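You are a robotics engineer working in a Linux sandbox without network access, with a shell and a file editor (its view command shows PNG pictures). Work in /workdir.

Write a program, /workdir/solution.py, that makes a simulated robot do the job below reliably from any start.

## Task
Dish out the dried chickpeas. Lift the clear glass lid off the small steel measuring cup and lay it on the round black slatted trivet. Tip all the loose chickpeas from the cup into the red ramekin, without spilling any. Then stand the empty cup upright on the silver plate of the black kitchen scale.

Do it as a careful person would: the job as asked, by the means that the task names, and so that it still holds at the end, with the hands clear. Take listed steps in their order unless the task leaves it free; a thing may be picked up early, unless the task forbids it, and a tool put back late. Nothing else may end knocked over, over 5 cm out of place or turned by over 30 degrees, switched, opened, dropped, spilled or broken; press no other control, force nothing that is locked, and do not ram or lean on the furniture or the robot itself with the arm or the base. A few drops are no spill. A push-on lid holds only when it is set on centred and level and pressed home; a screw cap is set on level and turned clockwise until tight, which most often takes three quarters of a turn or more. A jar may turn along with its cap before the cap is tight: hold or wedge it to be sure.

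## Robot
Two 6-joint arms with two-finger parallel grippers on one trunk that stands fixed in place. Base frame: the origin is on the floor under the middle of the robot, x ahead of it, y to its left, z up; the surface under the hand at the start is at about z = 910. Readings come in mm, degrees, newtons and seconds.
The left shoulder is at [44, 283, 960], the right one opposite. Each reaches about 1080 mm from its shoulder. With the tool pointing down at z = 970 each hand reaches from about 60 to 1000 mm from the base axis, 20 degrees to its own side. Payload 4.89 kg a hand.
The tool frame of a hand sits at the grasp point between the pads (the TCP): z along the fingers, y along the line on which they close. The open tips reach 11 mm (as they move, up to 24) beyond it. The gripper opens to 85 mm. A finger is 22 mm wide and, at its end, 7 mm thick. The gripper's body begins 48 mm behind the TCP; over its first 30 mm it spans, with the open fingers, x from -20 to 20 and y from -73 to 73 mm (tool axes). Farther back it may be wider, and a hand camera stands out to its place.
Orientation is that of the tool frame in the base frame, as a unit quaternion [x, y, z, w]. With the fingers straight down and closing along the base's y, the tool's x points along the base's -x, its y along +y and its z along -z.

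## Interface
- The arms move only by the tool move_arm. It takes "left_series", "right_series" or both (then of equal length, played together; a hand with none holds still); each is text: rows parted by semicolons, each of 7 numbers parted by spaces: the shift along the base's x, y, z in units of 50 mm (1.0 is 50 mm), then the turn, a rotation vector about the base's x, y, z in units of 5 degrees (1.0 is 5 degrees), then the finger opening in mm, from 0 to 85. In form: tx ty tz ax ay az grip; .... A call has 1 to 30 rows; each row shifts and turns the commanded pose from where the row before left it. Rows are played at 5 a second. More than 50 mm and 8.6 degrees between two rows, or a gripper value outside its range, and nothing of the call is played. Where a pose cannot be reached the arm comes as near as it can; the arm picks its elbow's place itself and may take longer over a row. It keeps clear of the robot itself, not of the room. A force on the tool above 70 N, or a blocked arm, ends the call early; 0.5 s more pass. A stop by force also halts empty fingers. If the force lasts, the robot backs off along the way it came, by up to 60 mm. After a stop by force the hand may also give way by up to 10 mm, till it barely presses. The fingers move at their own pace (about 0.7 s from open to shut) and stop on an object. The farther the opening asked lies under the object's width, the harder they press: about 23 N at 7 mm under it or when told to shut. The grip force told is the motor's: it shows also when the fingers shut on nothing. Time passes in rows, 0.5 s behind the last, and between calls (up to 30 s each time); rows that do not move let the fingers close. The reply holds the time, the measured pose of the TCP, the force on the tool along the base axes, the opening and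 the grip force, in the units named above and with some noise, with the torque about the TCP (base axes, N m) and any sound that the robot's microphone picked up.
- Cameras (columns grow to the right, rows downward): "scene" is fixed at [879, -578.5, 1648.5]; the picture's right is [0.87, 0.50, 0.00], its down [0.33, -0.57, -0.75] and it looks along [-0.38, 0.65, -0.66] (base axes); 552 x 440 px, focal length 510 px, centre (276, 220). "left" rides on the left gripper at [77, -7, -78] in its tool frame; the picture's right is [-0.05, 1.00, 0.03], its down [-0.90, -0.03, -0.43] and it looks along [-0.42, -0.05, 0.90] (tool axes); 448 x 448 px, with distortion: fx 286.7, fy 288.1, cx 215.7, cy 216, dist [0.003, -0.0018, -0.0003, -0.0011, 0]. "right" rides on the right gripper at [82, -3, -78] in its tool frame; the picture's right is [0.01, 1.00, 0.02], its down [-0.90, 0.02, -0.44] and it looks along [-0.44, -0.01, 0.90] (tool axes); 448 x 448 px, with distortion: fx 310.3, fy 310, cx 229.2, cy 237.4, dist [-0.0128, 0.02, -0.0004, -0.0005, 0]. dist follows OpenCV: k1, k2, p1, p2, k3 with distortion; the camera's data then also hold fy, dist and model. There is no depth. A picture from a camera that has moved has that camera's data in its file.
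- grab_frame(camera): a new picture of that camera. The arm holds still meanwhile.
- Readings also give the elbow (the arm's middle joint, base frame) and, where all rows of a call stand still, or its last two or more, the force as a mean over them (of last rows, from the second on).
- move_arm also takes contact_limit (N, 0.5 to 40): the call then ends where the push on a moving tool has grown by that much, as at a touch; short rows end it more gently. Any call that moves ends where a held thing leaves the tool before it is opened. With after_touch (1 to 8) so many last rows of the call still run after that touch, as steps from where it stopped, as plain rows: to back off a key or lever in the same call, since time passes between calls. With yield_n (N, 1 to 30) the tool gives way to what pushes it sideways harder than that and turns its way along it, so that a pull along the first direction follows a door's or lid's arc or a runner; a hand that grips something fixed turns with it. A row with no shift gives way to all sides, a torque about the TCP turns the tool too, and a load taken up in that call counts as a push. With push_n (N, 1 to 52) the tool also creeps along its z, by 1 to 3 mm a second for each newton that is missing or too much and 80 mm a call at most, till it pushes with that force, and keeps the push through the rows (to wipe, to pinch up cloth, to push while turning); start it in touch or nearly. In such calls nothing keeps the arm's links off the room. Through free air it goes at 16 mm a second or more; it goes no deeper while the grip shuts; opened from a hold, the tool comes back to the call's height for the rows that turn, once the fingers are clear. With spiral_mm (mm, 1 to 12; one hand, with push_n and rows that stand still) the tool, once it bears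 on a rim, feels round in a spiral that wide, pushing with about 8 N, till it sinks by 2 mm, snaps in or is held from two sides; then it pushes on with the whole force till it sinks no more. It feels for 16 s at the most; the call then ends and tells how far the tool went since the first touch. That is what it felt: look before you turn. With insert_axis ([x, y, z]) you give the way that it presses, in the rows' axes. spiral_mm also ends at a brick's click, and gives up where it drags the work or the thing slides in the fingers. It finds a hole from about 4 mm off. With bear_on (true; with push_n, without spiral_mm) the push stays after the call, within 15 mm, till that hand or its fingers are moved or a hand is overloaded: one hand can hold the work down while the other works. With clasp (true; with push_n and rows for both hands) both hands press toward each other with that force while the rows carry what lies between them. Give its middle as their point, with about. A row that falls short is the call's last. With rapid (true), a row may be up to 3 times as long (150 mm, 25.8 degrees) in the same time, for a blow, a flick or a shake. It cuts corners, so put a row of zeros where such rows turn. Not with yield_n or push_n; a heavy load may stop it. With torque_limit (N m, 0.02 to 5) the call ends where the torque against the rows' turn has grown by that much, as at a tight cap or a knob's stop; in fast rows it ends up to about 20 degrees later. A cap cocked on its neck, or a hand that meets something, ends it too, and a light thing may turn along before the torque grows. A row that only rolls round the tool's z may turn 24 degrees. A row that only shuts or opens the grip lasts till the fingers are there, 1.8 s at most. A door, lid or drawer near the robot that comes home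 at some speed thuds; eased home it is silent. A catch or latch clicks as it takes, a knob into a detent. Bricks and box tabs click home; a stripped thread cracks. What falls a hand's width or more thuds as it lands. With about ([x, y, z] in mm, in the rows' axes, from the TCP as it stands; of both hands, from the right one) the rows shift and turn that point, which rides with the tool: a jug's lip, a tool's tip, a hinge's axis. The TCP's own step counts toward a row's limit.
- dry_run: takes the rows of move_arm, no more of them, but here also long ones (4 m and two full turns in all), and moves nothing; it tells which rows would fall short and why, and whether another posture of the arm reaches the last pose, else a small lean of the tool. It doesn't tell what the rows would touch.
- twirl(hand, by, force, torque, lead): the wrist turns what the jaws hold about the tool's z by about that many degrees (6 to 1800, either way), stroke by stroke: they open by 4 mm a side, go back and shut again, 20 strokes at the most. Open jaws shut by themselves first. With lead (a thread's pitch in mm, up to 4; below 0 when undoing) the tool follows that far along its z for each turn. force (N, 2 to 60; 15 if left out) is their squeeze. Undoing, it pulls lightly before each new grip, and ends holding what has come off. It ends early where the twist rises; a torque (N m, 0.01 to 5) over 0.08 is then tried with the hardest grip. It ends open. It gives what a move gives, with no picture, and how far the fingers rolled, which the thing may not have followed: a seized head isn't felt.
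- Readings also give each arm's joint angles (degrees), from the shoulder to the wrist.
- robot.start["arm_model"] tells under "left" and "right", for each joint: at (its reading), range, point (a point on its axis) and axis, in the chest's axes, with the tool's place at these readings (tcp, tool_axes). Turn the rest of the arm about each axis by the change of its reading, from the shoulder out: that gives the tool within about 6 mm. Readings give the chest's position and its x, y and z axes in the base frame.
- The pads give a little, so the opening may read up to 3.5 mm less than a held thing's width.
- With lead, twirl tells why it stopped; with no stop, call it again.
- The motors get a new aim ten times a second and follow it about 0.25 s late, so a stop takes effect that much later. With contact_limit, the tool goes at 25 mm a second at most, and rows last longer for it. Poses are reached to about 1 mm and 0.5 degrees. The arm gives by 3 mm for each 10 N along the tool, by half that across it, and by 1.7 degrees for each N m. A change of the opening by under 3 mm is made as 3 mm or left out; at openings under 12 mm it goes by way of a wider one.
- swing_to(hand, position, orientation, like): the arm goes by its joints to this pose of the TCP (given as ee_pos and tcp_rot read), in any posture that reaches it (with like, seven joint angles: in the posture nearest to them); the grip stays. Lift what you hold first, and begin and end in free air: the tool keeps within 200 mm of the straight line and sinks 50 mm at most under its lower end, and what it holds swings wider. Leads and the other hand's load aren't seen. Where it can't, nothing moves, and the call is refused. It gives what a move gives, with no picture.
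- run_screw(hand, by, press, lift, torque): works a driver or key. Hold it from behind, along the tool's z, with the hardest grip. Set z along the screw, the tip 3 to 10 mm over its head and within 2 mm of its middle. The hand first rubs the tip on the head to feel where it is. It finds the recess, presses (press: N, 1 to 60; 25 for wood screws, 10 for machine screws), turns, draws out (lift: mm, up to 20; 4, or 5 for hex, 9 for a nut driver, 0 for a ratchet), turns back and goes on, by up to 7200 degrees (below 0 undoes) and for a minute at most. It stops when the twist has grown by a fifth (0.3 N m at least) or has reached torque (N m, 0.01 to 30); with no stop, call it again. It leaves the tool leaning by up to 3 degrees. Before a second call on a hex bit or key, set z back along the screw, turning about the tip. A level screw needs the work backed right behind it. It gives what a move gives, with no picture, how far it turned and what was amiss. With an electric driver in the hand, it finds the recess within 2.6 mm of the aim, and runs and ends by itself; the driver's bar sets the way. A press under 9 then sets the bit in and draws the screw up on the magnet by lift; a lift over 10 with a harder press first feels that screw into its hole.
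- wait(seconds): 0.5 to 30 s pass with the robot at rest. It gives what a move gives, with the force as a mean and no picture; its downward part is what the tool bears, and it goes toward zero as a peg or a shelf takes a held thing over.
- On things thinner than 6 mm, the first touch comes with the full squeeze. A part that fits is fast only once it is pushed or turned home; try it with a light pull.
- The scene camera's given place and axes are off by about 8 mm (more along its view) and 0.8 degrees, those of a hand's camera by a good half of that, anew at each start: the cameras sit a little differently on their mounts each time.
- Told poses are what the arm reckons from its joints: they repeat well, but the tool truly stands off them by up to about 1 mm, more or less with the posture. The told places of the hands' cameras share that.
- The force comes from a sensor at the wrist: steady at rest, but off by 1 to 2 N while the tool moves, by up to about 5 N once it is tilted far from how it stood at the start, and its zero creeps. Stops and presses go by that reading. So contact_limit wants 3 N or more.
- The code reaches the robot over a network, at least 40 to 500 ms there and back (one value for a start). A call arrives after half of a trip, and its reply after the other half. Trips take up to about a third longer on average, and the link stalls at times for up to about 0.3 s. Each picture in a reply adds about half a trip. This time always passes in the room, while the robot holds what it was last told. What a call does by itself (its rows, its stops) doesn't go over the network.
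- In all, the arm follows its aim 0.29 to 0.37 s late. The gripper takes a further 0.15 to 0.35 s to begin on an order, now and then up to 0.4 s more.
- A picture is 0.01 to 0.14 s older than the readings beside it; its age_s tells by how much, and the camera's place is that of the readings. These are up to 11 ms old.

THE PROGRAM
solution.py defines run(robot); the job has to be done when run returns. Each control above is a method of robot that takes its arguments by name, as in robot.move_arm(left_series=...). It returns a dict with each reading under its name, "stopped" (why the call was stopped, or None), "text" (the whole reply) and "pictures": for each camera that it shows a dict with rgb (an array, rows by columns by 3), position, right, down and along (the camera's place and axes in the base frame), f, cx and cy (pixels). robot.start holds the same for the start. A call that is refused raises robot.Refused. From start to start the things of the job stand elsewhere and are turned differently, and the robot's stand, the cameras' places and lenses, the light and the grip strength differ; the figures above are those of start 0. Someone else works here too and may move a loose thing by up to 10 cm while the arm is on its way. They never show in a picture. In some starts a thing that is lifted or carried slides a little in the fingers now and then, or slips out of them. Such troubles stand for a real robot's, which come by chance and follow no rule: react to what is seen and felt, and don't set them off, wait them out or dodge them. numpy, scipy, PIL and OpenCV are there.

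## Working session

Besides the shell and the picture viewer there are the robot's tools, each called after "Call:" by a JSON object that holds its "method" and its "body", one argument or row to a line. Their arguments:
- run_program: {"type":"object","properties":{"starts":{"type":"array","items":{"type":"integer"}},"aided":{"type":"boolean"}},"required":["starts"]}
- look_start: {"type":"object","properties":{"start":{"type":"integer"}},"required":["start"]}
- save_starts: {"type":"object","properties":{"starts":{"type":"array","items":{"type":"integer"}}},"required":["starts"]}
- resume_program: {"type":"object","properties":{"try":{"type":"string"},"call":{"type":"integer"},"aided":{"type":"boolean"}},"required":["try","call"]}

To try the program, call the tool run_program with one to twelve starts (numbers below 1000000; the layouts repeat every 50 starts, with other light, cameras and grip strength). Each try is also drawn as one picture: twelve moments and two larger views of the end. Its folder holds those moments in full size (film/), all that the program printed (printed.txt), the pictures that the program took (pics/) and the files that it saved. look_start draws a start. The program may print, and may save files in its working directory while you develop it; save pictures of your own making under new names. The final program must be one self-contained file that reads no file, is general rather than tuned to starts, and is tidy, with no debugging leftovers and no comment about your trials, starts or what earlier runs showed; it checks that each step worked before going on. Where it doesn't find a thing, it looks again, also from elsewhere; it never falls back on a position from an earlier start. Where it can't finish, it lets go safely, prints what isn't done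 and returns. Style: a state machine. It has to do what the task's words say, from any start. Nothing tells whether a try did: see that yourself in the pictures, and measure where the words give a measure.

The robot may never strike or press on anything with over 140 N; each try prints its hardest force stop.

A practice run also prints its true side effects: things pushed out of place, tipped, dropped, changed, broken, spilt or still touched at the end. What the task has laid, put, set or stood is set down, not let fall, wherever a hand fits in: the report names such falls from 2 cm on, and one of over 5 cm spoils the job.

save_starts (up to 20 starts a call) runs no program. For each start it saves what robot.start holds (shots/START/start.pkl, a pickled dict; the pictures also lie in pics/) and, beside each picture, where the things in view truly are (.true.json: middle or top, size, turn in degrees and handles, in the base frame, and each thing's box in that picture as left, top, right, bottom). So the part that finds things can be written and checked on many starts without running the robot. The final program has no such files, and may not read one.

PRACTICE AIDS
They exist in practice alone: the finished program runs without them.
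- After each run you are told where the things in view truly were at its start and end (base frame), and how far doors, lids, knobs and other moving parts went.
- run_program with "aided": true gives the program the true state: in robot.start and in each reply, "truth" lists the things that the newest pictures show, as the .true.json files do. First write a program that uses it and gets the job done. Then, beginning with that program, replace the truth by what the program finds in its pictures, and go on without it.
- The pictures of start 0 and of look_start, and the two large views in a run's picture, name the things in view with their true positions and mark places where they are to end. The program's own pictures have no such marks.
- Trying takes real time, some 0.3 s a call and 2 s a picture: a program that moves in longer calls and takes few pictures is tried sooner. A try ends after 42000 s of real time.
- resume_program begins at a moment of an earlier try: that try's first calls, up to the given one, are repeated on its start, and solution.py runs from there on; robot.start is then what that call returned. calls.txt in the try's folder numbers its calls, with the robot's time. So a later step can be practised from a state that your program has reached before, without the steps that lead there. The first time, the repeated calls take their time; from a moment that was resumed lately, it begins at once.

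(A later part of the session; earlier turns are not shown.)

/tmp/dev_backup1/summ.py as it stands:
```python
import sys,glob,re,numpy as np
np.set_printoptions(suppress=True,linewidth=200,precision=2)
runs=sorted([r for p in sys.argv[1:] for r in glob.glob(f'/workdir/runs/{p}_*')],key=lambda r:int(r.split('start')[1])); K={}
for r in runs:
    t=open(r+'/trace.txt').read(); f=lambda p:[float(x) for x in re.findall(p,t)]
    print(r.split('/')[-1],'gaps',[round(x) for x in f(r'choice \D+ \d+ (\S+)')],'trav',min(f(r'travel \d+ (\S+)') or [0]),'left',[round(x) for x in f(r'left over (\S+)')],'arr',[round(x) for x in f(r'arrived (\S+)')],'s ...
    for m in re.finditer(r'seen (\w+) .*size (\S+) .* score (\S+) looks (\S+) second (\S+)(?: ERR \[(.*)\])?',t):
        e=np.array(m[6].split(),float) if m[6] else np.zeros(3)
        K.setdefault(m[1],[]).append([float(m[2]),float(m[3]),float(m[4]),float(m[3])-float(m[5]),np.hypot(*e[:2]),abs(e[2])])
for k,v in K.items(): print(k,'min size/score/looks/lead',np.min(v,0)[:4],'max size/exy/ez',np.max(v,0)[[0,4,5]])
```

Call:
{"method": "run_program", "body": {
  "starts": [25,26,27,28,29,30,31,32,33,34,35,36]
}}

```text
start 25: the program ran to its end; ended at 221 s after 95 calls; force stops 0; side effects: none; picture: runs/025_start25/film.png
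truly, at the start (base frame, mm): glass jar lid middle [460.0, -48.0, 980.0], turned -88.0 degrees; trivet top [472.0, 145.0, 937.0], turned 94.0 degrees; measuring cup middle [461.0, -90.0, 945.0], turned -88.0 degrees; ramekin middle [773.0, 64.0, 942.0], turned -158.0 degrees; scale plate top [891.0, -142.0, 939.0], turned -92.0 degrees; coconut oil bowl middle [484.0, -287.0, 953.0], turned -88.0 degrees; ribbed glass bowl middle [626.0, -167.0, 964.0], turned -110.0 degrees; coconut oil lump middle [473.0, -275.0, 932.0]; coconut oil lump middle [507.0, -296.0, 932.0]; coconut oil lump middle [469.0, -307.0, 930.0]; lavender bottle cap middle [531.0, -366.0, 980.0], turned -69.0 degrees; coconut oil lump middle [497.0, -312.0, 931.0]; tea tree bottle cap middle [521.0, -407.0, 980.0], turned -90.0 degrees; lavender oil bottle middle [531.0, -366.0, 951.0], turned -69.0 degrees; trivet middle [472.0, 145.0, 928.0], turned 94.0 degrees; shea butter bowl middle [625.0, -347.0, 953.0], turned -78.0 degrees
truly, at the end (base frame, mm): glass jar lid middle [473.0, 145.0, 946.0], turned -88.0 degrees; trivet top [472.0, 145.0, 937.0], turned 94.0 degrees; measuring cup middle [886.0, -183.0, 965.0], turned -98.0 degrees; ramekin middle [773.0, 64.0, 942.0], turned -158.0 degrees; scale plate top [891.0, -142.0, 939.0], turned -92.0 degrees; tea tree bottle cap middle [521.0, -407.0, 980.0], turned -90.0 degrees; lavender bottle cap middle [531.0, -366.0, 980.0], turned -69.0 degrees; pot holder middle [488.0, 446.0, 925.0], turned -77.0 degrees; tea tree oil bottle middle [521.0, -407.0, 951.0], turned -90.0 degrees; teaspoon middle [430.0, -709.0, 926.0], turned 72.0 degrees; lavender oil bottle middle [531.0, -366.0, 951.0], turned -69.0 degrees; coconut oil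 bowl middle [484.0, -287.0, 953.0], turned -88.0 degrees; coconut oil lump middle [469.0, -307.0, 930.0]; spoon middle [507.0, -700.0, 928.0], turned 42.0 degrees; coconut oil lump middle [497.0, -312.0, 931.0]
truly, parts that move: scale power button slides from 0 (shut) to 2 (open) mm: -0 at the start, -0 to -0 on the way, -0 at the end; scale tare button slides from 0 (shut) to 2 (open) mm: -0 at the start, -0 to -0 on the way, -0 at the end; hot plate dial turns from 0 (shut) to 165 (open) degrees: 0 at the start, 0 to 0 on the way, 0 at the end
The job is done.

start 26: the program ran to its end; ended at 227 s after 99 calls; force stops 0; side effects: none; picture: runs/025_start26/film.png
truly, at the start (base frame, mm): glass jar lid middle [466.0, -23.0, 970.0], turned -86.0 degrees; trivet top [474.0, 238.0, 928.0], turned 2.0 degrees; measuring cup middle [469.0, -65.0, 936.0], turned -86.0 degrees; ramekin middle [604.0, 65.0, 933.0], turned -94.0 degrees; scale plate top [913.0, -68.0, 929.0], turned -97.0 degrees; coconut oil bowl middle [500.0, -261.0, 944.0], turned -86.0 degrees; coconut oil lump middle [488.0, -249.0, 923.0]; coconut oil lump middle [485.0, -281.0, 921.0]; ribbed glass bowl middle [625.0, -137.0, 955.0], turned -99.0 degrees; coconut oil lump middle [523.0, -269.0, 922.0]; coconut oil lump middle [513.0, -285.0, 921.0]; lavender bottle cap middle [550.0, -338.0, 970.0], turned -67.0 degrees; trivet middle [474.0, 238.0, 919.0], turned 2.0 degrees; lavender oil bottle middle [550.0, -338.0, 941.0], turned -67.0 degrees; tea tree bottle cap middle [541.0, -401.0, 970.0], turned -69.0 degrees; shea butter bowl middle [643.0, -315.0, 944.0], turned -76.0 degrees
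truly, at the end (base frame, mm): glass jar lid middle [475.0, 238.0, 936.0], turned -86.0 degrees; trivet top [474.0, 238.0, 928.0], turned 2.0 degrees; measuring cup middle [909.0, -109.0, 955.0], turned -96.0 degrees; ramekin middle [604.0, 65.0, 933.0], turned -94.0 degrees; scale plate top [913.0, -68.0, 929.0], turned -97.0 degrees; tea tree bottle cap middle [541.0, -401.0, 970.0], turned -69.0 degrees; pot holder middle [474.0, 512.0, 916.0], turned -93.0 degrees; lavender bottle cap middle [550.0, -338.0, 970.0], turned -67.0 degrees; teaspoon middle [462.0, -685.0, 917.0], turned 74.0 degrees; tea tree oil bottle middle [541.0, -401.0, 941.0], turned -69.0 degrees; spoon middle [538.0, -636.0, 919.0], turned 80.0 degrees; lavender oil bottle middle [550.0, -338.0, 941.0], turned -67.0 degrees
truly, parts that move: scale tare button slides from 0 (shut) to 2 (open) mm: -0 at the start, -0 to -0 on the way, -0 at the end; scale power button slides from 0 (shut) to 2 (open) mm: -0 at the start, -0 to -0 on the way, -0 at the end; hot plate dial turns from 0 (shut) to 165 (open) degrees: 0 at the start, 0 to 0 on the way, 0 at the end
The job is done.

start 27: the program ran to its end; ended at 254 s after 112 calls; force stops 0; side effects: none; picture: runs/025_start27/film.png
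truly, at the start (base frame, mm): glass jar lid middle [478.0, -107.0, 975.0], turned -94.0 degrees; trivet top [497.0, 88.0, 933.0], turned -161.0 degrees; measuring cup middle [474.0, -149.0, 941.0], turned -94.0 degrees; ramekin middle [717.0, -11.0, 938.0], turned 27.0 degrees; scale plate top [888.0, -254.0, 934.0], turned -100.0 degrees; trivet middle [497.0, 88.0, 924.0], turned -161.0 degrees; coconut oil bowl middle [475.0, -348.0, 949.0], turned -94.0 degrees; coconut oil lump middle [465.0, -334.0, 928.0]; lavender bottle cap middle [495.0, -443.0, 975.0], turned -53.0 degrees; hot plate dial middle [725.0, 205.0, 982.0], turned to 0.0 degrees (shut 0.0, open 165.0); coconut oil lump middle [458.0, -366.0, 926.0]; pot holder middle [536.0, 341.0, 921.0], turned -121.0 degrees; coconut oil lump middle [497.0, -359.0, 927.0]; ribbed glass bowl middle [621.0, -245.0, 960.0], turned -52.0 degrees; coconut oil lump middle [485.0, -374.0, 926.0]; lavender oil bottle middle [495.0, -443.0, 946.0], turned -53.0 degrees
truly, at the end (base frame, mm): glass jar lid middle [499.0, 89.0, 941.0], turned -94.0 degrees; trivet top [497.0, 88.0, 933.0], turned -161.0 degrees; measuring cup middle [876.0, -294.0, 960.0], turned -107.0 degrees; ramekin middle [717.0, -11.0, 938.0], turned 27.0 degrees; scale plate top [888.0, -254.0, 934.0], turned -100.0 degrees; tea tree bottle cap middle [498.0, -504.0, 975.0], turned -81.0 degrees; lavender bottle cap middle [495.0, -443.0, 975.0], turned -53.0 degrees; tea tree oil bottle middle [498.0, -504.0, 946.0], turned -81.0 degrees; lavender oil bottle middle [495.0, -443.0, 946.0], turned -53.0 degrees; coconut oil bowl middle [475.0, -348.0, 949.0], turned -94.0 degrees; coconut oil lump middle [458.0, -366.0, 926.0]; coconut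 oil lump middle [485.0, -374.0, 926.0]; teaspoon middle [373.0, -748.0, 922.0], turned 86.0 degrees; coconut oil lump middle [497.0, -359.0, 927.0]; coconut oil lump middle [465.0, -334.0, 928.0]; spoon middle [466.0, -747.0, 924.0], turned 56.0 degrees
truly, parts that move: hot plate dial turns from 0 (shut) to 165 (open) degrees: 0 at the start, 0 to 0 on the way, 0 at the end; scale power button slides from 0 (shut) to 2 (open) mm: -0 at the start, -0 to -0 on the way, -0 at the end; scale tare button slides from 0 (shut) to 2 (open) mm: -0 at the start, -0 to -0 on the way, -0 at the end; top island chest drawer slides from 0 (shut) to 475 (open) mm: 0 at the start, 0 to 0 on the way, 0 at the end
The job is done.

start 28: the program ran to its end; ended at 195 s after 95 calls; force stops 0; side effects: none; picture: runs/025_start28/film.png
truly, at the start (base frame, mm): glass jar lid middle [429.0, -25.0, 975.0], turned -84.0 degrees; trivet top [407.0, 153.0, 932.0], turned -77.0 degrees; measuring cup middle [433.0, -68.0, 940.0], turned -84.0 degrees; ramekin middle [670.0, 72.0, 937.0], turned -85.0 degrees; scale plate top [875.0, -53.0, 934.0], turned -83.0 degrees; trivet middle [407.0, 153.0, 923.0], turned -77.0 degrees; coconut oil bowl middle [469.0, -263.0, 949.0], turned -84.0 degrees; coconut oil lump middle [457.0, -251.0, 927.0]; ribbed glass bowl middle [590.0, -151.0, 959.0], turned -130.0 degrees; coconut oil lump middle [455.0, -284.0, 925.0]; coconut oil lump middle [493.0, -270.0, 927.0]; coconut oil lump middle [483.0, -287.0, 926.0]; lavender bottle cap middle [493.0, -374.0, 975.0], turned -54.0 degrees; lavender oil bottle middle [493.0, -374.0, 946.0], turned -54.0 degrees; hot plate dial middle [616.0, 326.0, 982.0],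 turned to 0.0 degrees (shut 0.0, open 165.0); tea tree bottle cap middle [524.0, -413.0, 975.0], turned -97.0 degrees
truly, at the end (base frame, mm): glass jar lid middle [408.0, 153.0, 941.0], turned -84.0 degrees; trivet top [407.0, 153.0, 932.0], turned -77.0 degrees; measuring cup middle [871.0, -94.0, 960.0], turned -96.0 degrees; ramekin middle [670.0, 72.0, 937.0], turned -85.0 degrees; scale plate top [875.0, -53.0, 934.0], turned -83.0 degrees; lavender bottle cap middle [493.0, -374.0, 975.0], turned -54.0 degrees; tea tree bottle cap middle [524.0, -413.0, 975.0], turned -97.0 degrees; pot holder middle [400.0, 458.0, 920.0], turned -80.0 degrees; lavender oil bottle middle [493.0, -374.0, 946.0], turned -54.0 degrees; tea tree oil bottle middle [524.0, -413.0, 946.0], turned -97.0 degrees; teaspoon middle [443.0, -688.0, 921.0], turned 76.0 degrees; spoon middle [491.0, -662.0, 923.0], turned 66.0 degrees; coconut oil bowl middle [469.0, -263.0, 949.0], turned -84.0 degrees; coconut oil lump middle [455.0, -284.0, 925.0]
truly, parts that move: hot plate dial turns from 0 (shut) to 165 (open) degrees: 0 at the start, 0 to 0 on the way, 0 at the end; scale power button slides from 0 (shut) to 2 (open) mm: -0 at the start, -0 to -0 on the way, -0 at the end; scale tare button slides from 0 (shut) to 2 (open) mm: -0 at the start, -0 to -0 on the way, -0 at the end; top island chest drawer slides from 0 (shut) to 475 (open) mm: 0 at the start, 0 to 0 on the way, 0 at the end
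The job is done.

start 29: the program ran to its end; ended at 283 s after 109 calls; force stops 0; side effects: none; picture: runs/025_start29/film.png
truly, at the start (base frame, mm): glass jar lid middle [410.0, -8.0, 962.0], turned -89.0 degrees; trivet top [432.0, 212.0, 919.0], turned -179.0 degrees; measuring cup middle [411.0, -51.0, 927.0], turned -89.0 degrees; ramekin middle [586.0, 133.0, 924.0], turned 18.0 degrees; scale plate top [825.0, -101.0, 921.0], turned -84.0 degrees; hot plate dial middle [629.0, 324.0, 969.0], turned to 0.0 degrees (shut 0.0, open 165.0); trivet middle [432.0, 212.0, 910.0], turned -179.0 degrees; shallow saucepan middle [716.0, 433.0, 1019.0], turned 131.0 degrees; pot holder middle [428.0, 464.0, 907.0], turned -116.0 degrees; electric hot plate middle [723.0, 375.0, 937.0], turned -89.0 degrees; coconut oil bowl middle [428.0, -249.0, 936.0], turned -89.0 degrees; coconut oil lump middle [418.0, -236.0, 914.0]; lavender bottle cap middle [448.0, -346.0, 962.0], turned -11.0 degrees; ribbed glass bowl middle [564.0, -141.0, 946.0], turned -71.0 degrees; coconut oil lump middle [413.0, -268.0, 912.0]; coconut oil lump middle [451.0, -258.0, 914.0]
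truly, at the end (base frame, mm): glass jar lid middle [433.0, 212.0, 928.0], turned -88.0 degrees; trivet top [432.0, 212.0, 919.0], turned -179.0 degrees; measuring cup middle [822.0, -62.0, 947.0], turned 97.0 degrees; ramekin middle [586.0, 133.0, 924.0], turned 18.0 degrees; scale plate top [825.0, -101.0, 921.0], turned -84.0 degrees; tea tree bottle cap middle [457.0, -407.0, 962.0], turned -59.0 degrees; lavender bottle cap middle [448.0, -346.0, 962.0], turned -11.0 degrees; pot holder middle [428.0, 464.0, 907.0], turned -116.0 degrees; tea tree oil bottle middle [457.0, -407.0, 933.0], turned -59.0 degrees; teaspoon middle [363.0, -669.0, 908.0], turned 71.0 degrees; spoon middle [448.0, -618.0, 910.0], turned 69.0 degrees; lotion jar lid middle [563.0, -590.0, 948.0], turned -114.0 degrees; lavender oil bottle middle [448.0, -346.0, 933.0], turned -11.0 degrees; timer dial middle [528.0, -687.0, 949.0], turned to 0.0 degrees (shut 0.0, open 355.0); lotion jar middle [563.0, -590.0, 926.0], turned -114.0 degrees; kitchen timer middle [528.0, -687.0, 919.0], turned -104.0 degrees
truly, parts that move: hot plate dial turns from 0 (shut) to 165 (open) degrees: 0 at the start, 0 to 0 on the way, 0 at the end; scale power button slides from 0 (shut) to 2 (open) mm: -0 at the start, -0 to -0 on the way, -0 at the end; scale tare button slides from 0 (shut) to 2 (open) mm: -0 at the start, -0 to -0 on the way, -0 at the end; timer dial turns from 0 (shut) to 355 (open) degrees: 0 at the start, 0 to 0 on the way, 0 at the end
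take_cup: the cup slipped out of the fingers
The job is done.

start 30: the program ran to its end; ended at 208 s after 95 calls; force stops 0; side effects: none; picture: runs/025_start30/film.png
truly, at the start (base frame, mm): glass jar lid middle [484.0, -8.0, 972.0], turned -84.0 degrees; trivet top [476.0, 218.0, 930.0], turned 168.0 degrees; measuring cup middle [489.0, -50.0, 938.0], turned -84.0 degrees; ramekin middle [683.0, 163.0, 935.0], turned 146.0 degrees; scale plate top [928.0, -39.0, 931.0], turned -79.0 degrees; trivet middle [476.0, 218.0, 921.0], turned 168.0 degrees; hot plate dial middle [674.0, 342.0, 979.0], turned to 0.0 degrees (shut 0.0, open 165.0); coconut oil bowl middle [523.0, -246.0, 946.0], turned -84.0 degrees; coconut oil lump middle [512.0, -234.0, 924.0]; pot holder middle [456.0, 456.0, 918.0], turned -85.0 degrees; coconut oil lump middle [509.0, -267.0, 923.0]; coconut oil lump middle [547.0, -253.0, 924.0]; coconut oil lump middle [537.0, -270.0, 923.0]
truly, at the end (base frame, mm): glass jar lid middle [478.0, 218.0, 938.0], turned -84.0 degrees; trivet top [476.0, 218.0, 930.0], turned 168.0 degrees; measuring cup middle [918.0, -81.0, 957.0], turned -103.0 degrees; ramekin middle [683.0, 163.0, 935.0], turned 146.0 degrees; pot holder middle [456.0, 456.0, 918.0], turned -85.0 degrees; lavender bottle cap middle [539.0, -382.0, 972.0], turned -115.0 degrees; teaspoon middle [476.0, -645.0, 919.0], turned 101.0 degrees; lavender oil bottle middle [539.0, -382.0, 943.0], turned -115.0 degrees; tea tree bottle cap middle [615.0, -394.0, 972.0], turned -90.0 degrees
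truly, parts that move: hot plate dial turns from 0 (shut) to 165 (open) degrees: 0 at the start, 0 to 0 on the way, 0 at the end; scale power button slides from 0 (shut) to 2 (open) mm: -0 at the start, -0 to -0 on the way, -0 at the end; scale tare button slides from 0 (shut) to 2 (open) mm: -0 at the start, -0 to -0 on the way, -0 at the end; top island chest drawer slides from 0 (shut) to 475 (open) mm: 0 at the start, 0 to 0 on the way, 0 at the end
The job is done.

start 31: the program ran to its end; ended at 256 s after 98 calls; force stops 0; side effects: none; picture: runs/025_start31/film.png
truly, at the start (base frame, mm): glass jar lid middle [426.0, 39.0, 969.0], turned -87.0 degrees; trivet top [472.0, 293.0, 926.0], turned 8.0 degrees; measuring cup middle [428.0, -3.0, 934.0], turned -87.0 degrees; ramekin middle [526.0, 126.0, 931.0], turned 120.0 degrees; scale plate top [869.0, -2.0, 928.0], turned -68.0 degrees; trivet middle [472.0, 293.0, 917.0], turned 8.0 degrees; hot plate dial middle [632.0, 380.0, 976.0], turned to 0.0 degrees (shut 0.0, open 165.0); coconut oil bowl middle [453.0, -200.0, 943.0], turned -87.0 degrees; lavender bottle cap middle [470.0, -293.0, 969.0], turned -63.0 degrees; coconut oil lump middle [442.0, -188.0, 921.0]; pot holder middle [430.0, 518.0, 914.0], turned -133.0 degrees; ribbed glass bowl middle [560.0, -47.0, 953.0], turned -98.0 degrees; coconut oil lump middle [438.0, -220.0, 919.0]; coconut oil lump middle [476.0, -209.0, 921.0]; coconut oil lump middle [466.0, -225.0, 920.0]; shallow saucepan middle [715.0, 492.0, 1026.0], turned 133.0 degrees
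truly, at the end (base frame, mm): glass jar lid middle [474.0, 294.0, 935.0], turned -87.0 degrees; trivet top [472.0, 293.0, 926.0], turned 8.0 degrees; measuring cup middle [874.0, -43.0, 954.0], turned -82.0 degrees; ramekin middle [526.0, 126.0, 931.0], turned 120.0 degrees; scale plate top [869.0, -2.0, 928.0], turned -68.0 degrees; pot holder middle [430.0, 518.0, 914.0], turned -133.0 degrees; teaspoon middle [403.0, -623.0, 915.0], turned 73.0 degrees; spoon middle [460.0, -566.0, 917.0], turned 97.0 degrees; tea tree bottle cap middle [511.0, -346.0, 969.0], turned -55.0 degrees; lavender bottle cap middle [470.0, -293.0, 969.0], turned -63.0 degrees; timer dial middle [569.0, -635.0, 956.0], turned to 0.0 degrees (shut 0.0, open 355.0); tea tree oil bottle middle [511.0, -346.0, 940.0], turned -55.0 degrees; lavender oil bottle middle [470.0, -293.0, 940.0], turned -63.0 degrees; kitchen timer middle [569.0, -635.0, 926.0], turned -102.0 degrees; lotion jar lid middle [641.0, -546.0, 955.0], turned -116.0 degrees
truly, parts that move: hot plate dial turns from 0 (shut) to 165 (open) degrees: 0 at the start, 0 to 0 on the way, 0 at the end; scale power button slides from 0 (shut) to 2 (open) mm: -0 at the start, -0 to -0 on the way, -0 at the end; scale tare button slides from 0 (shut) to 2 (open) mm: -0 at the start, -0 to -0 on the way, -0 at the end; timer dial turns from 0 (shut) to 355 (open) degrees: 0 at the start, 0 to 0 on the way, 0 at the end
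The job is done.

start 32: the program ran to its end; ended at 252 s after 113 calls; force stops 0; side effects: none; picture: runs/025_start32/film.png
truly, at the start (base frame, mm): glass jar lid middle [414.0, 49.0, 969.0], turned -86.0 degrees; trivet top [397.0, 323.0, 927.0], turned 103.0 degrees; measuring cup middle [417.0, 7.0, 935.0], turned -86.0 degrees; ramekin middle [528.0, 129.0, 932.0], turned -170.0 degrees; scale plate top [854.0, -3.0, 928.0], turned -87.0 degrees; coconut oil bowl middle [447.0, -189.0, 943.0], turned -86.0 degrees; ribbed glass bowl middle [544.0, -55.0, 954.0], turned -93.0 degrees; coconut oil lump middle [436.0, -178.0, 922.0]; lavender bottle cap middle [497.0, -266.0, 970.0], turned -67.0 degrees; trivet middle [397.0, 323.0, 918.0], turned 103.0 degrees; coconut oil lump middle [433.0, -210.0, 920.0]; coconut oil lump middle [470.0, -197.0, 921.0]; coconut oil lump middle [461.0, -214.0, 920.0]; tea tree bottle cap middle [482.0, -324.0, 970.0], turned -94.0 degrees; lavender oil bottle middle [497.0, -266.0, 941.0], turned -67.0 degrees; hot plate dial middle [613.0, 395.0, 976.0], turned to 0.0 degrees (shut 0.0, open 165.0)
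truly, at the end (base frame, mm): glass jar lid middle [399.0, 321.0, 935.0], turned -86.0 degrees; trivet top [397.0, 323.0, 927.0], turned 103.0 degrees; measuring cup middle [862.0, -44.0, 954.0], turned -79.0 degrees; ramekin middle [528.0, 129.0, 932.0], turned -170.0 degrees; scale plate top [854.0, -3.0, 928.0], turned -87.0 degrees; teaspoon middle [408.0, -613.0, 916.0], turned 74.0 degrees; pot holder middle [425.0, 588.0, 915.0], turned -68.0 degrees; spoon middle [456.0, -589.0, 918.0], turned 64.0 degrees; tea tree bottle cap middle [482.0, -324.0, 970.0], turned -94.0 degrees; timer dial middle [574.0, -621.0, 957.0], turned to 0.0 degrees (shut 0.0, open 355.0); trivet middle [397.0, 323.0, 918.0], turned 103.0 degrees; tea tree oil bottle middle [482.0, -324.0, 941.0], turned -94.0 degrees; hot plate dial middle [613.0, 395.0, 976.0], turned to 0.0 degrees (shut 0.0, open 165.0); lavender bottle cap middle [497.0, -266.0, 970.0], turned -67.0 degrees; lotion jar lid middle [630.0, -471.0, 956.0], turned -144.0 degrees; kitchen timer middle [574.0, -621.0, 926.0], turned -101.0 degrees
truly, parts that move: hot plate dial turns from 0 (shut) to 165 (open) degrees: 0 at the start, 0 to 0 on the way, 0 at the end; scale tare button slides from 0 (shut) to 2 (open) mm: -0 at the start, -0 to -0 on the way, -0 at the end; scale power button slides from 0 (shut) to 2 (open) mm: -0 at the start, -0 to -0 on the way, -0 at the end; timer dial turns from 0 (shut) to 355 (open) degrees: 0 at the start, 0 to 0 on the way, 0 at the end; top island chest drawer slides from 0 (shut) to 475 (open) mm: 0 at the start, 0 to 0 on the way, 0 at the end; left island cupboard door turns from 0 (shut) to 108 (open) degrees: 0 at the start, 0 to 0 on the way, 0 at the end
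The job is done.

start 33: the program ran to its end; ended at 306 s after 117 calls; force stops 0; side effects: none; picture: runs/025_start33/film.png
truly, at the start (base frame, mm): glass jar lid middle [425.0, -33.0, 963.0], turned -84.0 degrees; trivet top [457.0, 271.0, 921.0], turned -174.0 degrees; measuring cup middle [429.0, -76.0, 929.0], turned -84.0 degrees; ramekin middle [519.0, 77.0, 926.0], turned -73.0 degrees; scale plate top [843.0, -81.0, 923.0], turned -74.0 degrees; hot plate dial middle [613.0, 318.0, 970.0], turned to 0.0 degrees (shut 0.0, open 165.0); trivet middle [457.0, 271.0, 912.0], turned -174.0 degrees; shallow saucepan middle [690.0, 434.0, 1020.0], turned 136.0 degrees; coconut oil bowl middle [464.0, -271.0, 937.0], turned -84.0 degrees; electric hot plate middle [702.0, 377.0, 939.0], turned -84.0 degrees; coconut oil lump middle [453.0, -260.0, 916.0]; coconut oil lump middle [450.0, -292.0, 914.0]; lavender bottle cap middle [502.0, -358.0, 964.0], turned -81.0 degrees; coconut oil lump middle [488.0, -278.0, 916.0]; coconut oil lump middle [478.0, -295.0, 915.0]; pot holder middle [394.0, 491.0, 909.0], turned -74.0 degrees
truly, at the end (base frame, mm): glass jar lid middle [458.0, 271.0, 929.0], turned -127.0 degrees; trivet top [457.0, 271.0, 921.0], turned -174.0 degrees; measuring cup middle [826.0, -119.0, 948.0], turned -113.0 degrees; ramekin middle [520.0, 77.0, 926.0], turned -73.0 degrees; scale plate top [843.0, -81.0, 923.0], turned -74.0 degrees; tea tree bottle cap middle [478.0, -400.0, 964.0], turned -108.0 degrees; pot holder middle [394.0, 491.0, 909.0], turned -74.0 degrees; lavender bottle cap middle [502.0, -358.0, 964.0], turned -81.0 degrees; tea tree oil bottle middle [478.0, -400.0, 935.0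], turned -108.0 degrees; teaspoon middle [437.0, -696.0, 910.0], turned 76.0 degrees; lavender oil bottle middle [502.0, -358.0, 935.0], turned -81.0 degrees; spoon middle [485.0, -671.0, 912.0], turned 66.0 degrees; coconut oil bowl middle [464.0, -271.0, 937.0], turned -84.0 degrees
truly, parts that move: hot plate dial turns from 0 (shut) to 165 (open) degrees: 0 at the start, 0 to 0 on the way, 0 at the end; scale power button slides from 0 (shut) to 2 (open) mm: -0 at the start, -0 to -0 on the way, -0 at the end; scale tare button slides from 0 (shut) to 2 (open) mm: -0 at the start, -0 to -0 on the way, -0 at the end; top island chest drawer slides from 0 (shut) to 475 (open) mm: 0 at the start, 0 to 0 on the way, 0 at the end
lay_lid: the lid slipped out of the fingers
The job is done.

start 34: the program ran to its end; ended at 299 s after 135 calls; force stops 0; side effects: none; picture: runs/025_start34/film.png
truly, at the start (base frame, mm): glass jar lid middle [484.0, -40.0, 963.0], turned -88.0 degrees; trivet top [518.0, 143.0, 921.0], turned -106.0 degrees; measuring cup middle [486.0, -83.0, 929.0], turned -88.0 degrees; ramekin middle [876.0, 39.0, 926.0], turned -83.0 degrees; scale plate top [939.0, -102.0, 922.0], turned -78.0 degrees; trivet middle [518.0, 143.0, 912.0], turned -106.0 degrees; coconut oil bowl middle [508.0, -280.0, 937.0], turned -88.0 degrees; coconut oil lump middle [498.0, -268.0, 915.0]; ribbed glass bowl middle [613.0, -131.0, 948.0], turned -88.0 degrees
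truly, at the end (base frame, mm): glass jar lid middle [519.0, 144.0, 929.0], turned -88.0 degrees; trivet top [518.0, 144.0, 921.0], turned -106.0 degrees; measuring cup middle [897.0, -105.0, 948.0], turned -177.0 degrees; ramekin middle [876.0, 39.0, 926.0], turned -83.0 degrees; scale plate top [939.0, -102.0, 922.0], turned -78.0 degrees; tea tree bottle cap middle [539.0, -397.0, 963.0], turned -36.0 degrees; pot holder middle [497.0, 491.0, 909.0], turned -67.0 degrees; lavender bottle cap middle [555.0, -359.0, 963.0], turned -69.0 degrees; tea tree oil bottle middle [539.0, -397.0, 934.0], turned -36.0 degrees; teaspoon middle [454.0, -702.0, 910.0], turned 72.0 degrees; spoon middle [523.0, -666.0, 911.0], turned 63.0 degrees
truly, parts that move: scale power button slides from 0 (shut) to 2 (open) mm: -0 at the start, -0 to -0 on the way, -0 at the end; scale tare button slides from 0 (shut) to 2 (open) mm: -0 at the start, -0 to -0 on the way, -0 at the end; hot plate dial turns from 0 (shut) to 165 (open) degrees: 0 at the start, 0 to 0 on the way, 0 at the end
pour: the cup slipped out of the fingers
take_cup: the cup is no longer where it was
The job is done.

start 35: the program ran to its end; ended at 212 s after 96 calls; force stops 0; side effects: none; picture: runs/025_start35/film.png
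truly, at the start (base frame, mm): glass jar lid middle [420.0, -3.0, 971.0], turned -91.0 degrees; trivet top [406.0, 290.0, 929.0], turned 175.0 degrees; measuring cup middle [420.0, -46.0, 937.0], turned -91.0 degrees; ramekin middle [784.0, 66.0, 934.0], turned -123.0 degrees; scale plate top [867.0, -97.0, 930.0], turned -108.0 degrees; ribbed glass bowl middle [548.0, -130.0, 956.0], turned -69.0 degrees; coconut oil bowl middle [433.0, -244.0, 945.0], turned -91.0 degrees; coconut oil lump middle [423.0, -231.0, 924.0]; coconut oil lump middle [456.0, -254.0, 923.0]; lavender bottle cap middle [476.0, -325.0, 972.0], turned -72.0 degrees; coconut oil lump middle [417.0, -263.0, 922.0]; coconut oil lump middle [445.0, -269.0, 922.0]; lavender oil bottle middle [476.0, -325.0, 943.0], turned -72.0 degrees; shea butter bowl middle [571.0, -310.0, 945.0], turned -81.0 degrees; tea tree bottle cap middle [439.0, -371.0, 972.0], turned -140.0 degrees; shea butter lump middle [571.0, -299.0, 920.0]
truly, at the end (base frame, mm): glass jar lid middle [407.0, 290.0, 937.0], turned -91.0 degrees; trivet top [406.0, 290.0, 929.0], turned 175.0 degrees; measuring cup middle [873.0, -139.0, 956.0], turned -83.0 degrees; ramekin middle [784.0, 66.0, 934.0], turned -123.0 degrees; scale plate top [867.0, -97.0, 930.0], turned -108.0 degrees; tea tree bottle cap middle [439.0, -371.0, 972.0], turned -140.0 degrees; pot holder middle [448.0, 536.0, 917.0], turned -82.0 degrees; spoon middle [423.0, -629.0, 920.0], turned 80.0 degrees; teaspoon middle [358.0, -663.0, 918.0], turned 69.0 degrees; lavender bottle cap middle [476.0, -325.0, 972.0], turned -72.0 degrees; tea tree oil bottle middle [439.0, -371.0, 943.0], turned -140.0 degrees; timer dial middle [523.0, -684.0,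 959.0], turned to 0.0 degrees (shut 0.0, open 355.0); lotion jar lid middle [595.0, -596.0, 958.0], turned -48.0 degrees; lavender oil bottle middle [476.0, -325.0, 943.0], turned -72.0 degrees; trivet middle [406.0, 290.0, 920.0], turned 175.0 degrees; kitchen timer middle [523.0, -684.0, 928.0], turned -106.0 degrees
truly, parts that move: scale tare button slides from 0 (shut) to 2 (open) mm: -0 at the start, -0 to -0 on the way, -0 at the end; scale power button slides from 0 (shut) to 2 (open) mm: -0 at the start, -0 to -0 on the way, -0 at the end; timer dial turns from 0 (shut) to 355 (open) degrees: 0 at the start, 0 to 0 on the way, 0 at the end; hot plate dial turns from 0 (shut) to 165 (open) degrees: 0 at the start, 0 to 0 on the way, 0 at the end; top island chest drawer slides from 0 (shut) to 475 (open) mm: 0 at the start, 0 to 0 on the way, 0 at the end
The job is done.

start 36: the program ran to its end; ended at 235 s after 108 calls; force stops 0; side effects: none; picture: runs/025_start36/film.png
truly, at the start (base frame, mm): glass jar lid middle [424.0, -1.0, 973.0], turned -92.0 degrees; trivet top [443.0, 164.0, 931.0], turned 96.0 degrees; measuring cup middle [423.0, -43.0, 939.0], turned -92.0 degrees; ramekin middle [756.0, 154.0, 936.0], turned -35.0 degrees; scale plate top [832.0, -90.0, 933.0], turned -76.0 degrees; hot plate dial middle [657.0, 323.0, 980.0], turned to 0.0 degrees (shut 0.0, open 165.0); trivet middle [443.0, 164.0, 922.0], turned 96.0 degrees; coconut oil bowl middle [433.0, -241.0, 947.0], turned -92.0 degrees; pot holder middle [467.0, 471.0, 919.0], turned -88.0 degrees; coconut oil lump middle [423.0, -229.0, 926.0]; shallow saucepan middle [748.0, 428.0, 1030.0], turned 128.0 degrees; coconut oil lump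 middle [416.0, -260.0, 924.0]; lavender bottle cap middle [441.0, -352.0, 974.0], turned -34.0 degrees; coconut oil lump middle [455.0, -252.0, 926.0]; coconut oil lump middle [444.0, -267.0, 925.0]; electric hot plate middle [753.0, 370.0, 949.0], turned -92.0 degrees
truly, at the end (base frame, mm): glass jar lid middle [445.0, 165.0, 939.0], turned -92.0 degrees; trivet top [443.0, 164.0, 931.0], turned 96.0 degrees; measuring cup middle [816.0, -130.0, 958.0], turned -113.0 degrees; ramekin middle [756.0, 154.0, 936.0], turned -35.0 degrees; scale plate top [832.0, -90.0, 933.0], turned -76.0 degrees; lavender bottle cap middle [441.0, -352.0, 974.0], turned -34.0 degrees; tea tree bottle cap middle [492.0, -389.0, 974.0], turned -51.0 degrees; teaspoon middle [342.0, -631.0, 920.0], turned 86.0 degrees; spoon middle [430.0, -636.0, 922.0], turned 83.0 degrees; pot holder middle [467.0, 471.0, 919.0], turned -88.0 degrees; lavender oil bottle middle [441.0, -352.0, 945.0], turned -34.0 degrees; tea tree oil bottle middle [492.0, -389.0, 945.0], turned -51.0 degrees; lotion jar lid middle [572.0, -588.0, 960.0], turned -137.0 degrees; timer dial middle [515.0, -684.0, 961.0], turned to 0.0 degrees (shut 0.0, open 355.0); kitchen timer middle [515.0, -684.0, 930.0], turned -107.0 degrees; lotion jar middle [572.0, -588.0, 938.0], turned -137.0 degrees
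truly, parts that move: hot plate dial turns from 0 (shut) to 165 (open) degrees: 0 at the start, 0 to 0 on the way, 0 at the end; scale power button slides from 0 (shut) to 2 (open) mm: -0 at the start, -0 to -0 on the way, -0 at the end; scale tare button slides from 0 (shut) to 2 (open) mm: -0 at the start, -0 to -0 on the way, -0 at the end; top island chest drawer slides from 0 (shut) to 475 (open) mm: 0 at the start, 0 to 0 on the way, 0 at the end; timer dial turns from 0 (shut) to 355 (open) degrees: 0 at the start, 0 to 0 on the way, 0 at the end
take_lid: the lid slipped out of the fingers
The job is done.
```

```bash
cd /workdir && ls runs | tail -30 && python dev/summ.py 025
```

```text
021_start24
022_start102
022_start104
022_start105
022_start106
022_start107
022_start109
022_start112
022_start118
023_start104
023_start105
023_start106
023_start112
023_start71
023_start72
024_start55
024_start69
024_start72
025_start25
025_start26
025_start27
025_start28
025_start29
025_start30
025_start31
025_start32
025_start33
025_start34
025_start35
025_start36
025_start25 gaps [11, 18, 15, 15, 15, 32, 25, 26] trav 13.95 left [39] arr [6564] set [0.8, 0.7] oth psls [] []
025_start26 gaps [11, 14, 15, 15, 15, 32, 31, 31] trav 12.12 left [0] arr [5786] set [0.5, 1.7] oth spsl [] []
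025_start27 gaps [11, 30, 24, 25, 15, 15, 15, 22, 20, 23] trav 11.21 left [23] arr [6432] set [0.9, 2.3, 0.1] oth plss [] []
025_start28 gaps [11, 16, 15, 15, 15, 34, 33, 31] trav 14.71 left [70] arr [5414] set [1.3, 3.0] oth plss [] []
025_start29 gaps [11, 10, 14, 15, 15, 14, 25, 25, 25] trav 14.33 left [0] arr [6295] set [6.5, 1.0] oth plss ['the cup slipped out of the fingers'] []
025_start30 gaps [12, 20, 15, 12, 10, 26, 24, 25] trav 15.09 left [0] arr [6929] set [1.5, 3.7] oth pssll [] []
025_start31 gaps [11, -5, 15, 14, 15, 33, 31, 32] trav 12.4 left [0] arr [6182] set [0.9, 2.0] oth spls [] []
025_start32 gaps [10, 26, 24, 25, 15, 15, 15, 35, 34, 33] trav 15.14 left [0] arr [5588] set [0.3, 3.0, 1.5] oth psls [] []
025_start33 gaps [10, 9, 19, 15, 15, 15, 34, 27, 27] trav 14.92 left [0] arr [6123] set [-0.1, 1.4] oth pssl ['the lid slipped out of the fingers'] []
025_start34 gaps [10, -1, 5, 25, 27, 24, 25, 15, 15, 15, 18, 18, 18] trav 14.4 left [50] arr [7687] set [0.3, -3.0, 2.8] oth pssl ['the cup slipped out of the fingers', 'the cup is no longer where it was'] []
025_start35 gaps [10, 2, 15, 13, 15, 32, 29, 30] trav 13.05 left [4] arr [6243] set [0.4, 2.0] oth spls [] []
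025_start36 gaps [11, 11, 26, 15, 15, 15, 28, 28, 28] trav 14.05 left [0] arr [5415] set [1.4, 1.9] oth spls ['the lid slipped out of the fingers'] []
confirm {'lid': (0.76, 0.95), 'trivet': (1.03, 1.67), 'cup': (0.76, 3.11), 'ramekin': (0.74, 2.36)}
lid min size/score/looks/lead [0.98 0.27 3.33 0.08] max size/exy/ez [1.01 0.   0.  ]
trivet min size/score/looks/lead [1.   0.41 1.31 0.41] max size/exy/ez [1.01 0.   0.  ]
cup min size/score/looks/lead [ 0.97  0.46  1.18 -0.02] max size/exy/ez [1.03 0.   0.  ]
ramekin min size/score/looks/lead [0.98 0.53 1.54 0.53] max size/exy/ez [1.02 0.   0.  ]
scale min size/score/looks/lead [0.99 0.71 1.33 0.71] max size/exy/ez [1. 0. 0.]
```

```bash
cd /workdir && wc -l dev/p*.py && cat dev/p0_head.py dev/p1_body.py
```

```text
   92 dev/p0_head.py
   68 dev/p1_body.py
  168 dev/p2_cam.py
  221 dev/p3_find.py
   58 dev/p4_room.py
  195 dev/p5_arm.py
  409 dev/p6_job.py
    6 dev/pan.py
   43 dev/plan_test.py
 1260 total
"""Dish out the chickpeas: lid onto the trivet, chickpeas into the ramekin, cup onto the scale.

Lengths are in mm, angles in degrees; a pose is a (position, rotation matrix) pair in the base
frame. The job itself is the state machine in class Job at the end of the file.
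"""
from collections import Counter
from contextlib import suppress
from copy import copy
from dataclasses import dataclass, replace
from itertools import combinations, product

import cv2
import numpy as np
from scipy import ndimage
from scipy.optimize import least_squares, minimize
from scipy.spatial.transform import Rotation

UP = np.array([0.0, 0.0, 1.0])
DOWN = np.diag([-1.0, 1.0, -1.0])       # fingers down, closing along y
OPEN = 85.0
TIGHT = -6                              # the least gap that will do, as gaps err on the small side


# ---------------------------------------------------------------------------- geometry

def turn(axis, angle):
    """Rotation matrix (or a stack of them) about the base's 'x', 'y' or 'z'."""
    angle = np.asarray(angle, float)
    vectors = np.radians(angle).reshape(-1, 1) * np.eye(3)["xyz".index(axis)]
    return Rotation.from_rotvec(vectors).as_matrix().reshape(angle.shape + (3, 3))


def heading(angle):
    """Level unit vector(s) at that angle from the base's x."""
    return turn("z", angle)[..., 0]


def bearing(vector):
    return np.degrees(np.arctan2(vector[1], vector[0]))


def unit(vector):
    return vector / np.linalg.norm(vector, axis=-1, keepdims=True)


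def dot(a, b):
    return np.sum(a * b, axis=-1)


def apart(a, b):
    """Level distance between points."""
    return np.linalg.norm(np.asarray(a)[..., :2] - np.asarray(b)[..., :2], axis=-1)


def turn_by(vector):
    return Rotation.from_rotvec(vector, degrees=True).as_matrix()


def turn_between(first, second):
    """Rotation vector, in degrees, that takes one orientation to the other."""
    return Rotation.from_matrix(second @ first.T).as_rotvec(degrees=True)


def subdivide(poses, step, swing):
    """The poses after the first, with more put in so that no step is longer than given."""
    fine = []
    for (p0, r0), (p1, r1) in zip(poses, poses[1:]):
        spin = turn_between(r0, r1)
        count = 1 + int(0.999 * max(np.linalg.norm(p1 - p0) / step, np.linalg.norm(spin) / swing))
        for part in np.arange(1, count + 1) / count:
            fine.append((p0 + part * (p1 - p0), turn_by(part * spin) @ r0))
    return fine


def stack(poses):
    return np.array([p for p, _ in poses]), np.array([r for _, r in poses])


def choices(*ranges):
    """Every combination of the values, as one flat array for each range."""
    return np.array(list(product(*ranges)), float).T


def circles(rings):
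    """Points (circle, point, xyz) on circles round the z axis, given as (radius, height)."""
    return np.array([radius * heading(np.arange(0, 360, 5)) + height * UP
                     for radius, height in rings])


BALL = circles((np.cos(angle), np.sin(angle)) for angle in np.linspace(-1.5, 1.5, 11))


# ---------------------------------------------------------------------------- the arm's body

class Body:
    """Reach and shape of one arm, in the posture (elbow up, wrist out) that it starts in."""

    # Balls that cover the gripper: x, y, z in the tool frame, and radius.
    GRIPPER = np.array([(0, side * y, z, r) for side in (-1, 1) for y, z, r in
                        [(46, 3, 11), (48, -15, 13), (54, -36, 18), (56, -56, 20), (50, -76, 22),
                         (28, -60, 20)]] +
                       [(0, 0, z, r) for z, r in
                        [(-100, 38), (-130, 42), (-165, 42), (-200, 42), (-235, 42), (-262, 42)]],
                       float)

    def __init__(self, model, chest, camera):
        points = np.array(model["point"]) + chest
        tcp, along = np.array(model["tcp"]) + chest, np.array(model["tool_axes"][2])
        across = np.array(model["axis"][1])
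        self.base = points[0]
        self.hand = (tcp - points[5]) @ along
        wrist = tcp - self.hand * along
        self.offset = (wrist - self.base) @ across
        self.link = np.linalg.norm(wrist - points[5])
        self.upper, self.fore = (np.linalg.norm(np.cross(points[i + 1] - points[i], across))
                                 for i in (2, 3))
        self.balls = np.vstack([self.GRIPPER, [*(camera + [5, 0, -11]), 29],
                                [*(camera + [-25, 0, -32]), 20]])

    def solve(self, positions, rotations):
        """For stacked poses: the reach to spare, the wrist's roll, and balls on the links.

        The reach to spare counts like a gap: it falls to TIGHT as a joint comes to its limit.
        """
        along = rotations[:, :, 2]
        wrist = positions - self.hand * along
        spoke = wrist - self.base
        pan = (np.arctan2(spoke[:, 1], spoke[:, 0])
               - np.arcsin(np.clip(self.offset / apart(wrist, self.base), -1, 1)))
        out, across = heading(np.degrees(pan)), heading(np.degrees(pan) + 90)
        link = unit(np.cross(along, across))
        knee = wrist - self.link * link
        radial, height = dot(knee - self.base, out), knee[:, 2] - self.base[2]
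        span = np.hypot(radial, height)
        bend = np.arccos(np.clip((span ** 2 - self.upper ** 2 - self.fore ** 2)
                                 / (2 * self.upper * self.fore), -1, 1))
        lean = (np.arctan2(radial, height)
                - np.arctan2(self.fore * np.sin(bend), self.upper + self.fore * np.cos(bend)))
        roll = np.degrees(np.arctan2(dot(rotations[:, :, 1], link), -dot(rotations[:, :, 0], link)))
        sideways = np.degrees(np.arcsin(dot(along, across).clip(-1, 1)))
        spare = TIGHT + np.min([3 * (self.upper + self.fore - 6 - span), 3 * (span - 180),
                                10 * (170 - abs(roll)), 10 * (sideways + 50.4),
                                10 * (72 - sideways)], axis=0)
        elbow = self.base + self.upper * (np.sin(lean)[:, None] * out + np.cos(lean)[:, None] * UP)
        end = knee - self.offset * across
        centres = ([end + part * (elbow - end) for part in np.linspace(0.1, 0.9, 9)]
                   + [end + length * across for length in (-15, 20, 55, 90, 125)]
                   + [knee + length * link for length in (-20, 20, 60)])
        return spare, roll, np.stack(centres, axis=1)

    def clearance(self, positions, rotations, room, load=None):
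        """For stacked poses: the gap between the arm, with its load, and the room; and the roll."""
        spare, roll, links = self.solve(positions, rotations)
        balls = self.balls if load is None else np.vstack([self.balls, load])
        centres = positions[:, None] + np.einsum("nij,kj->nki", rotations, balls[:, :3])
        gap = np.minimum((room.distance(centres) - balls[:, 3]).min(axis=1),
                         room.distance(links).min(axis=1) - 46)
        return np.minimum(gap, spare), roll
```

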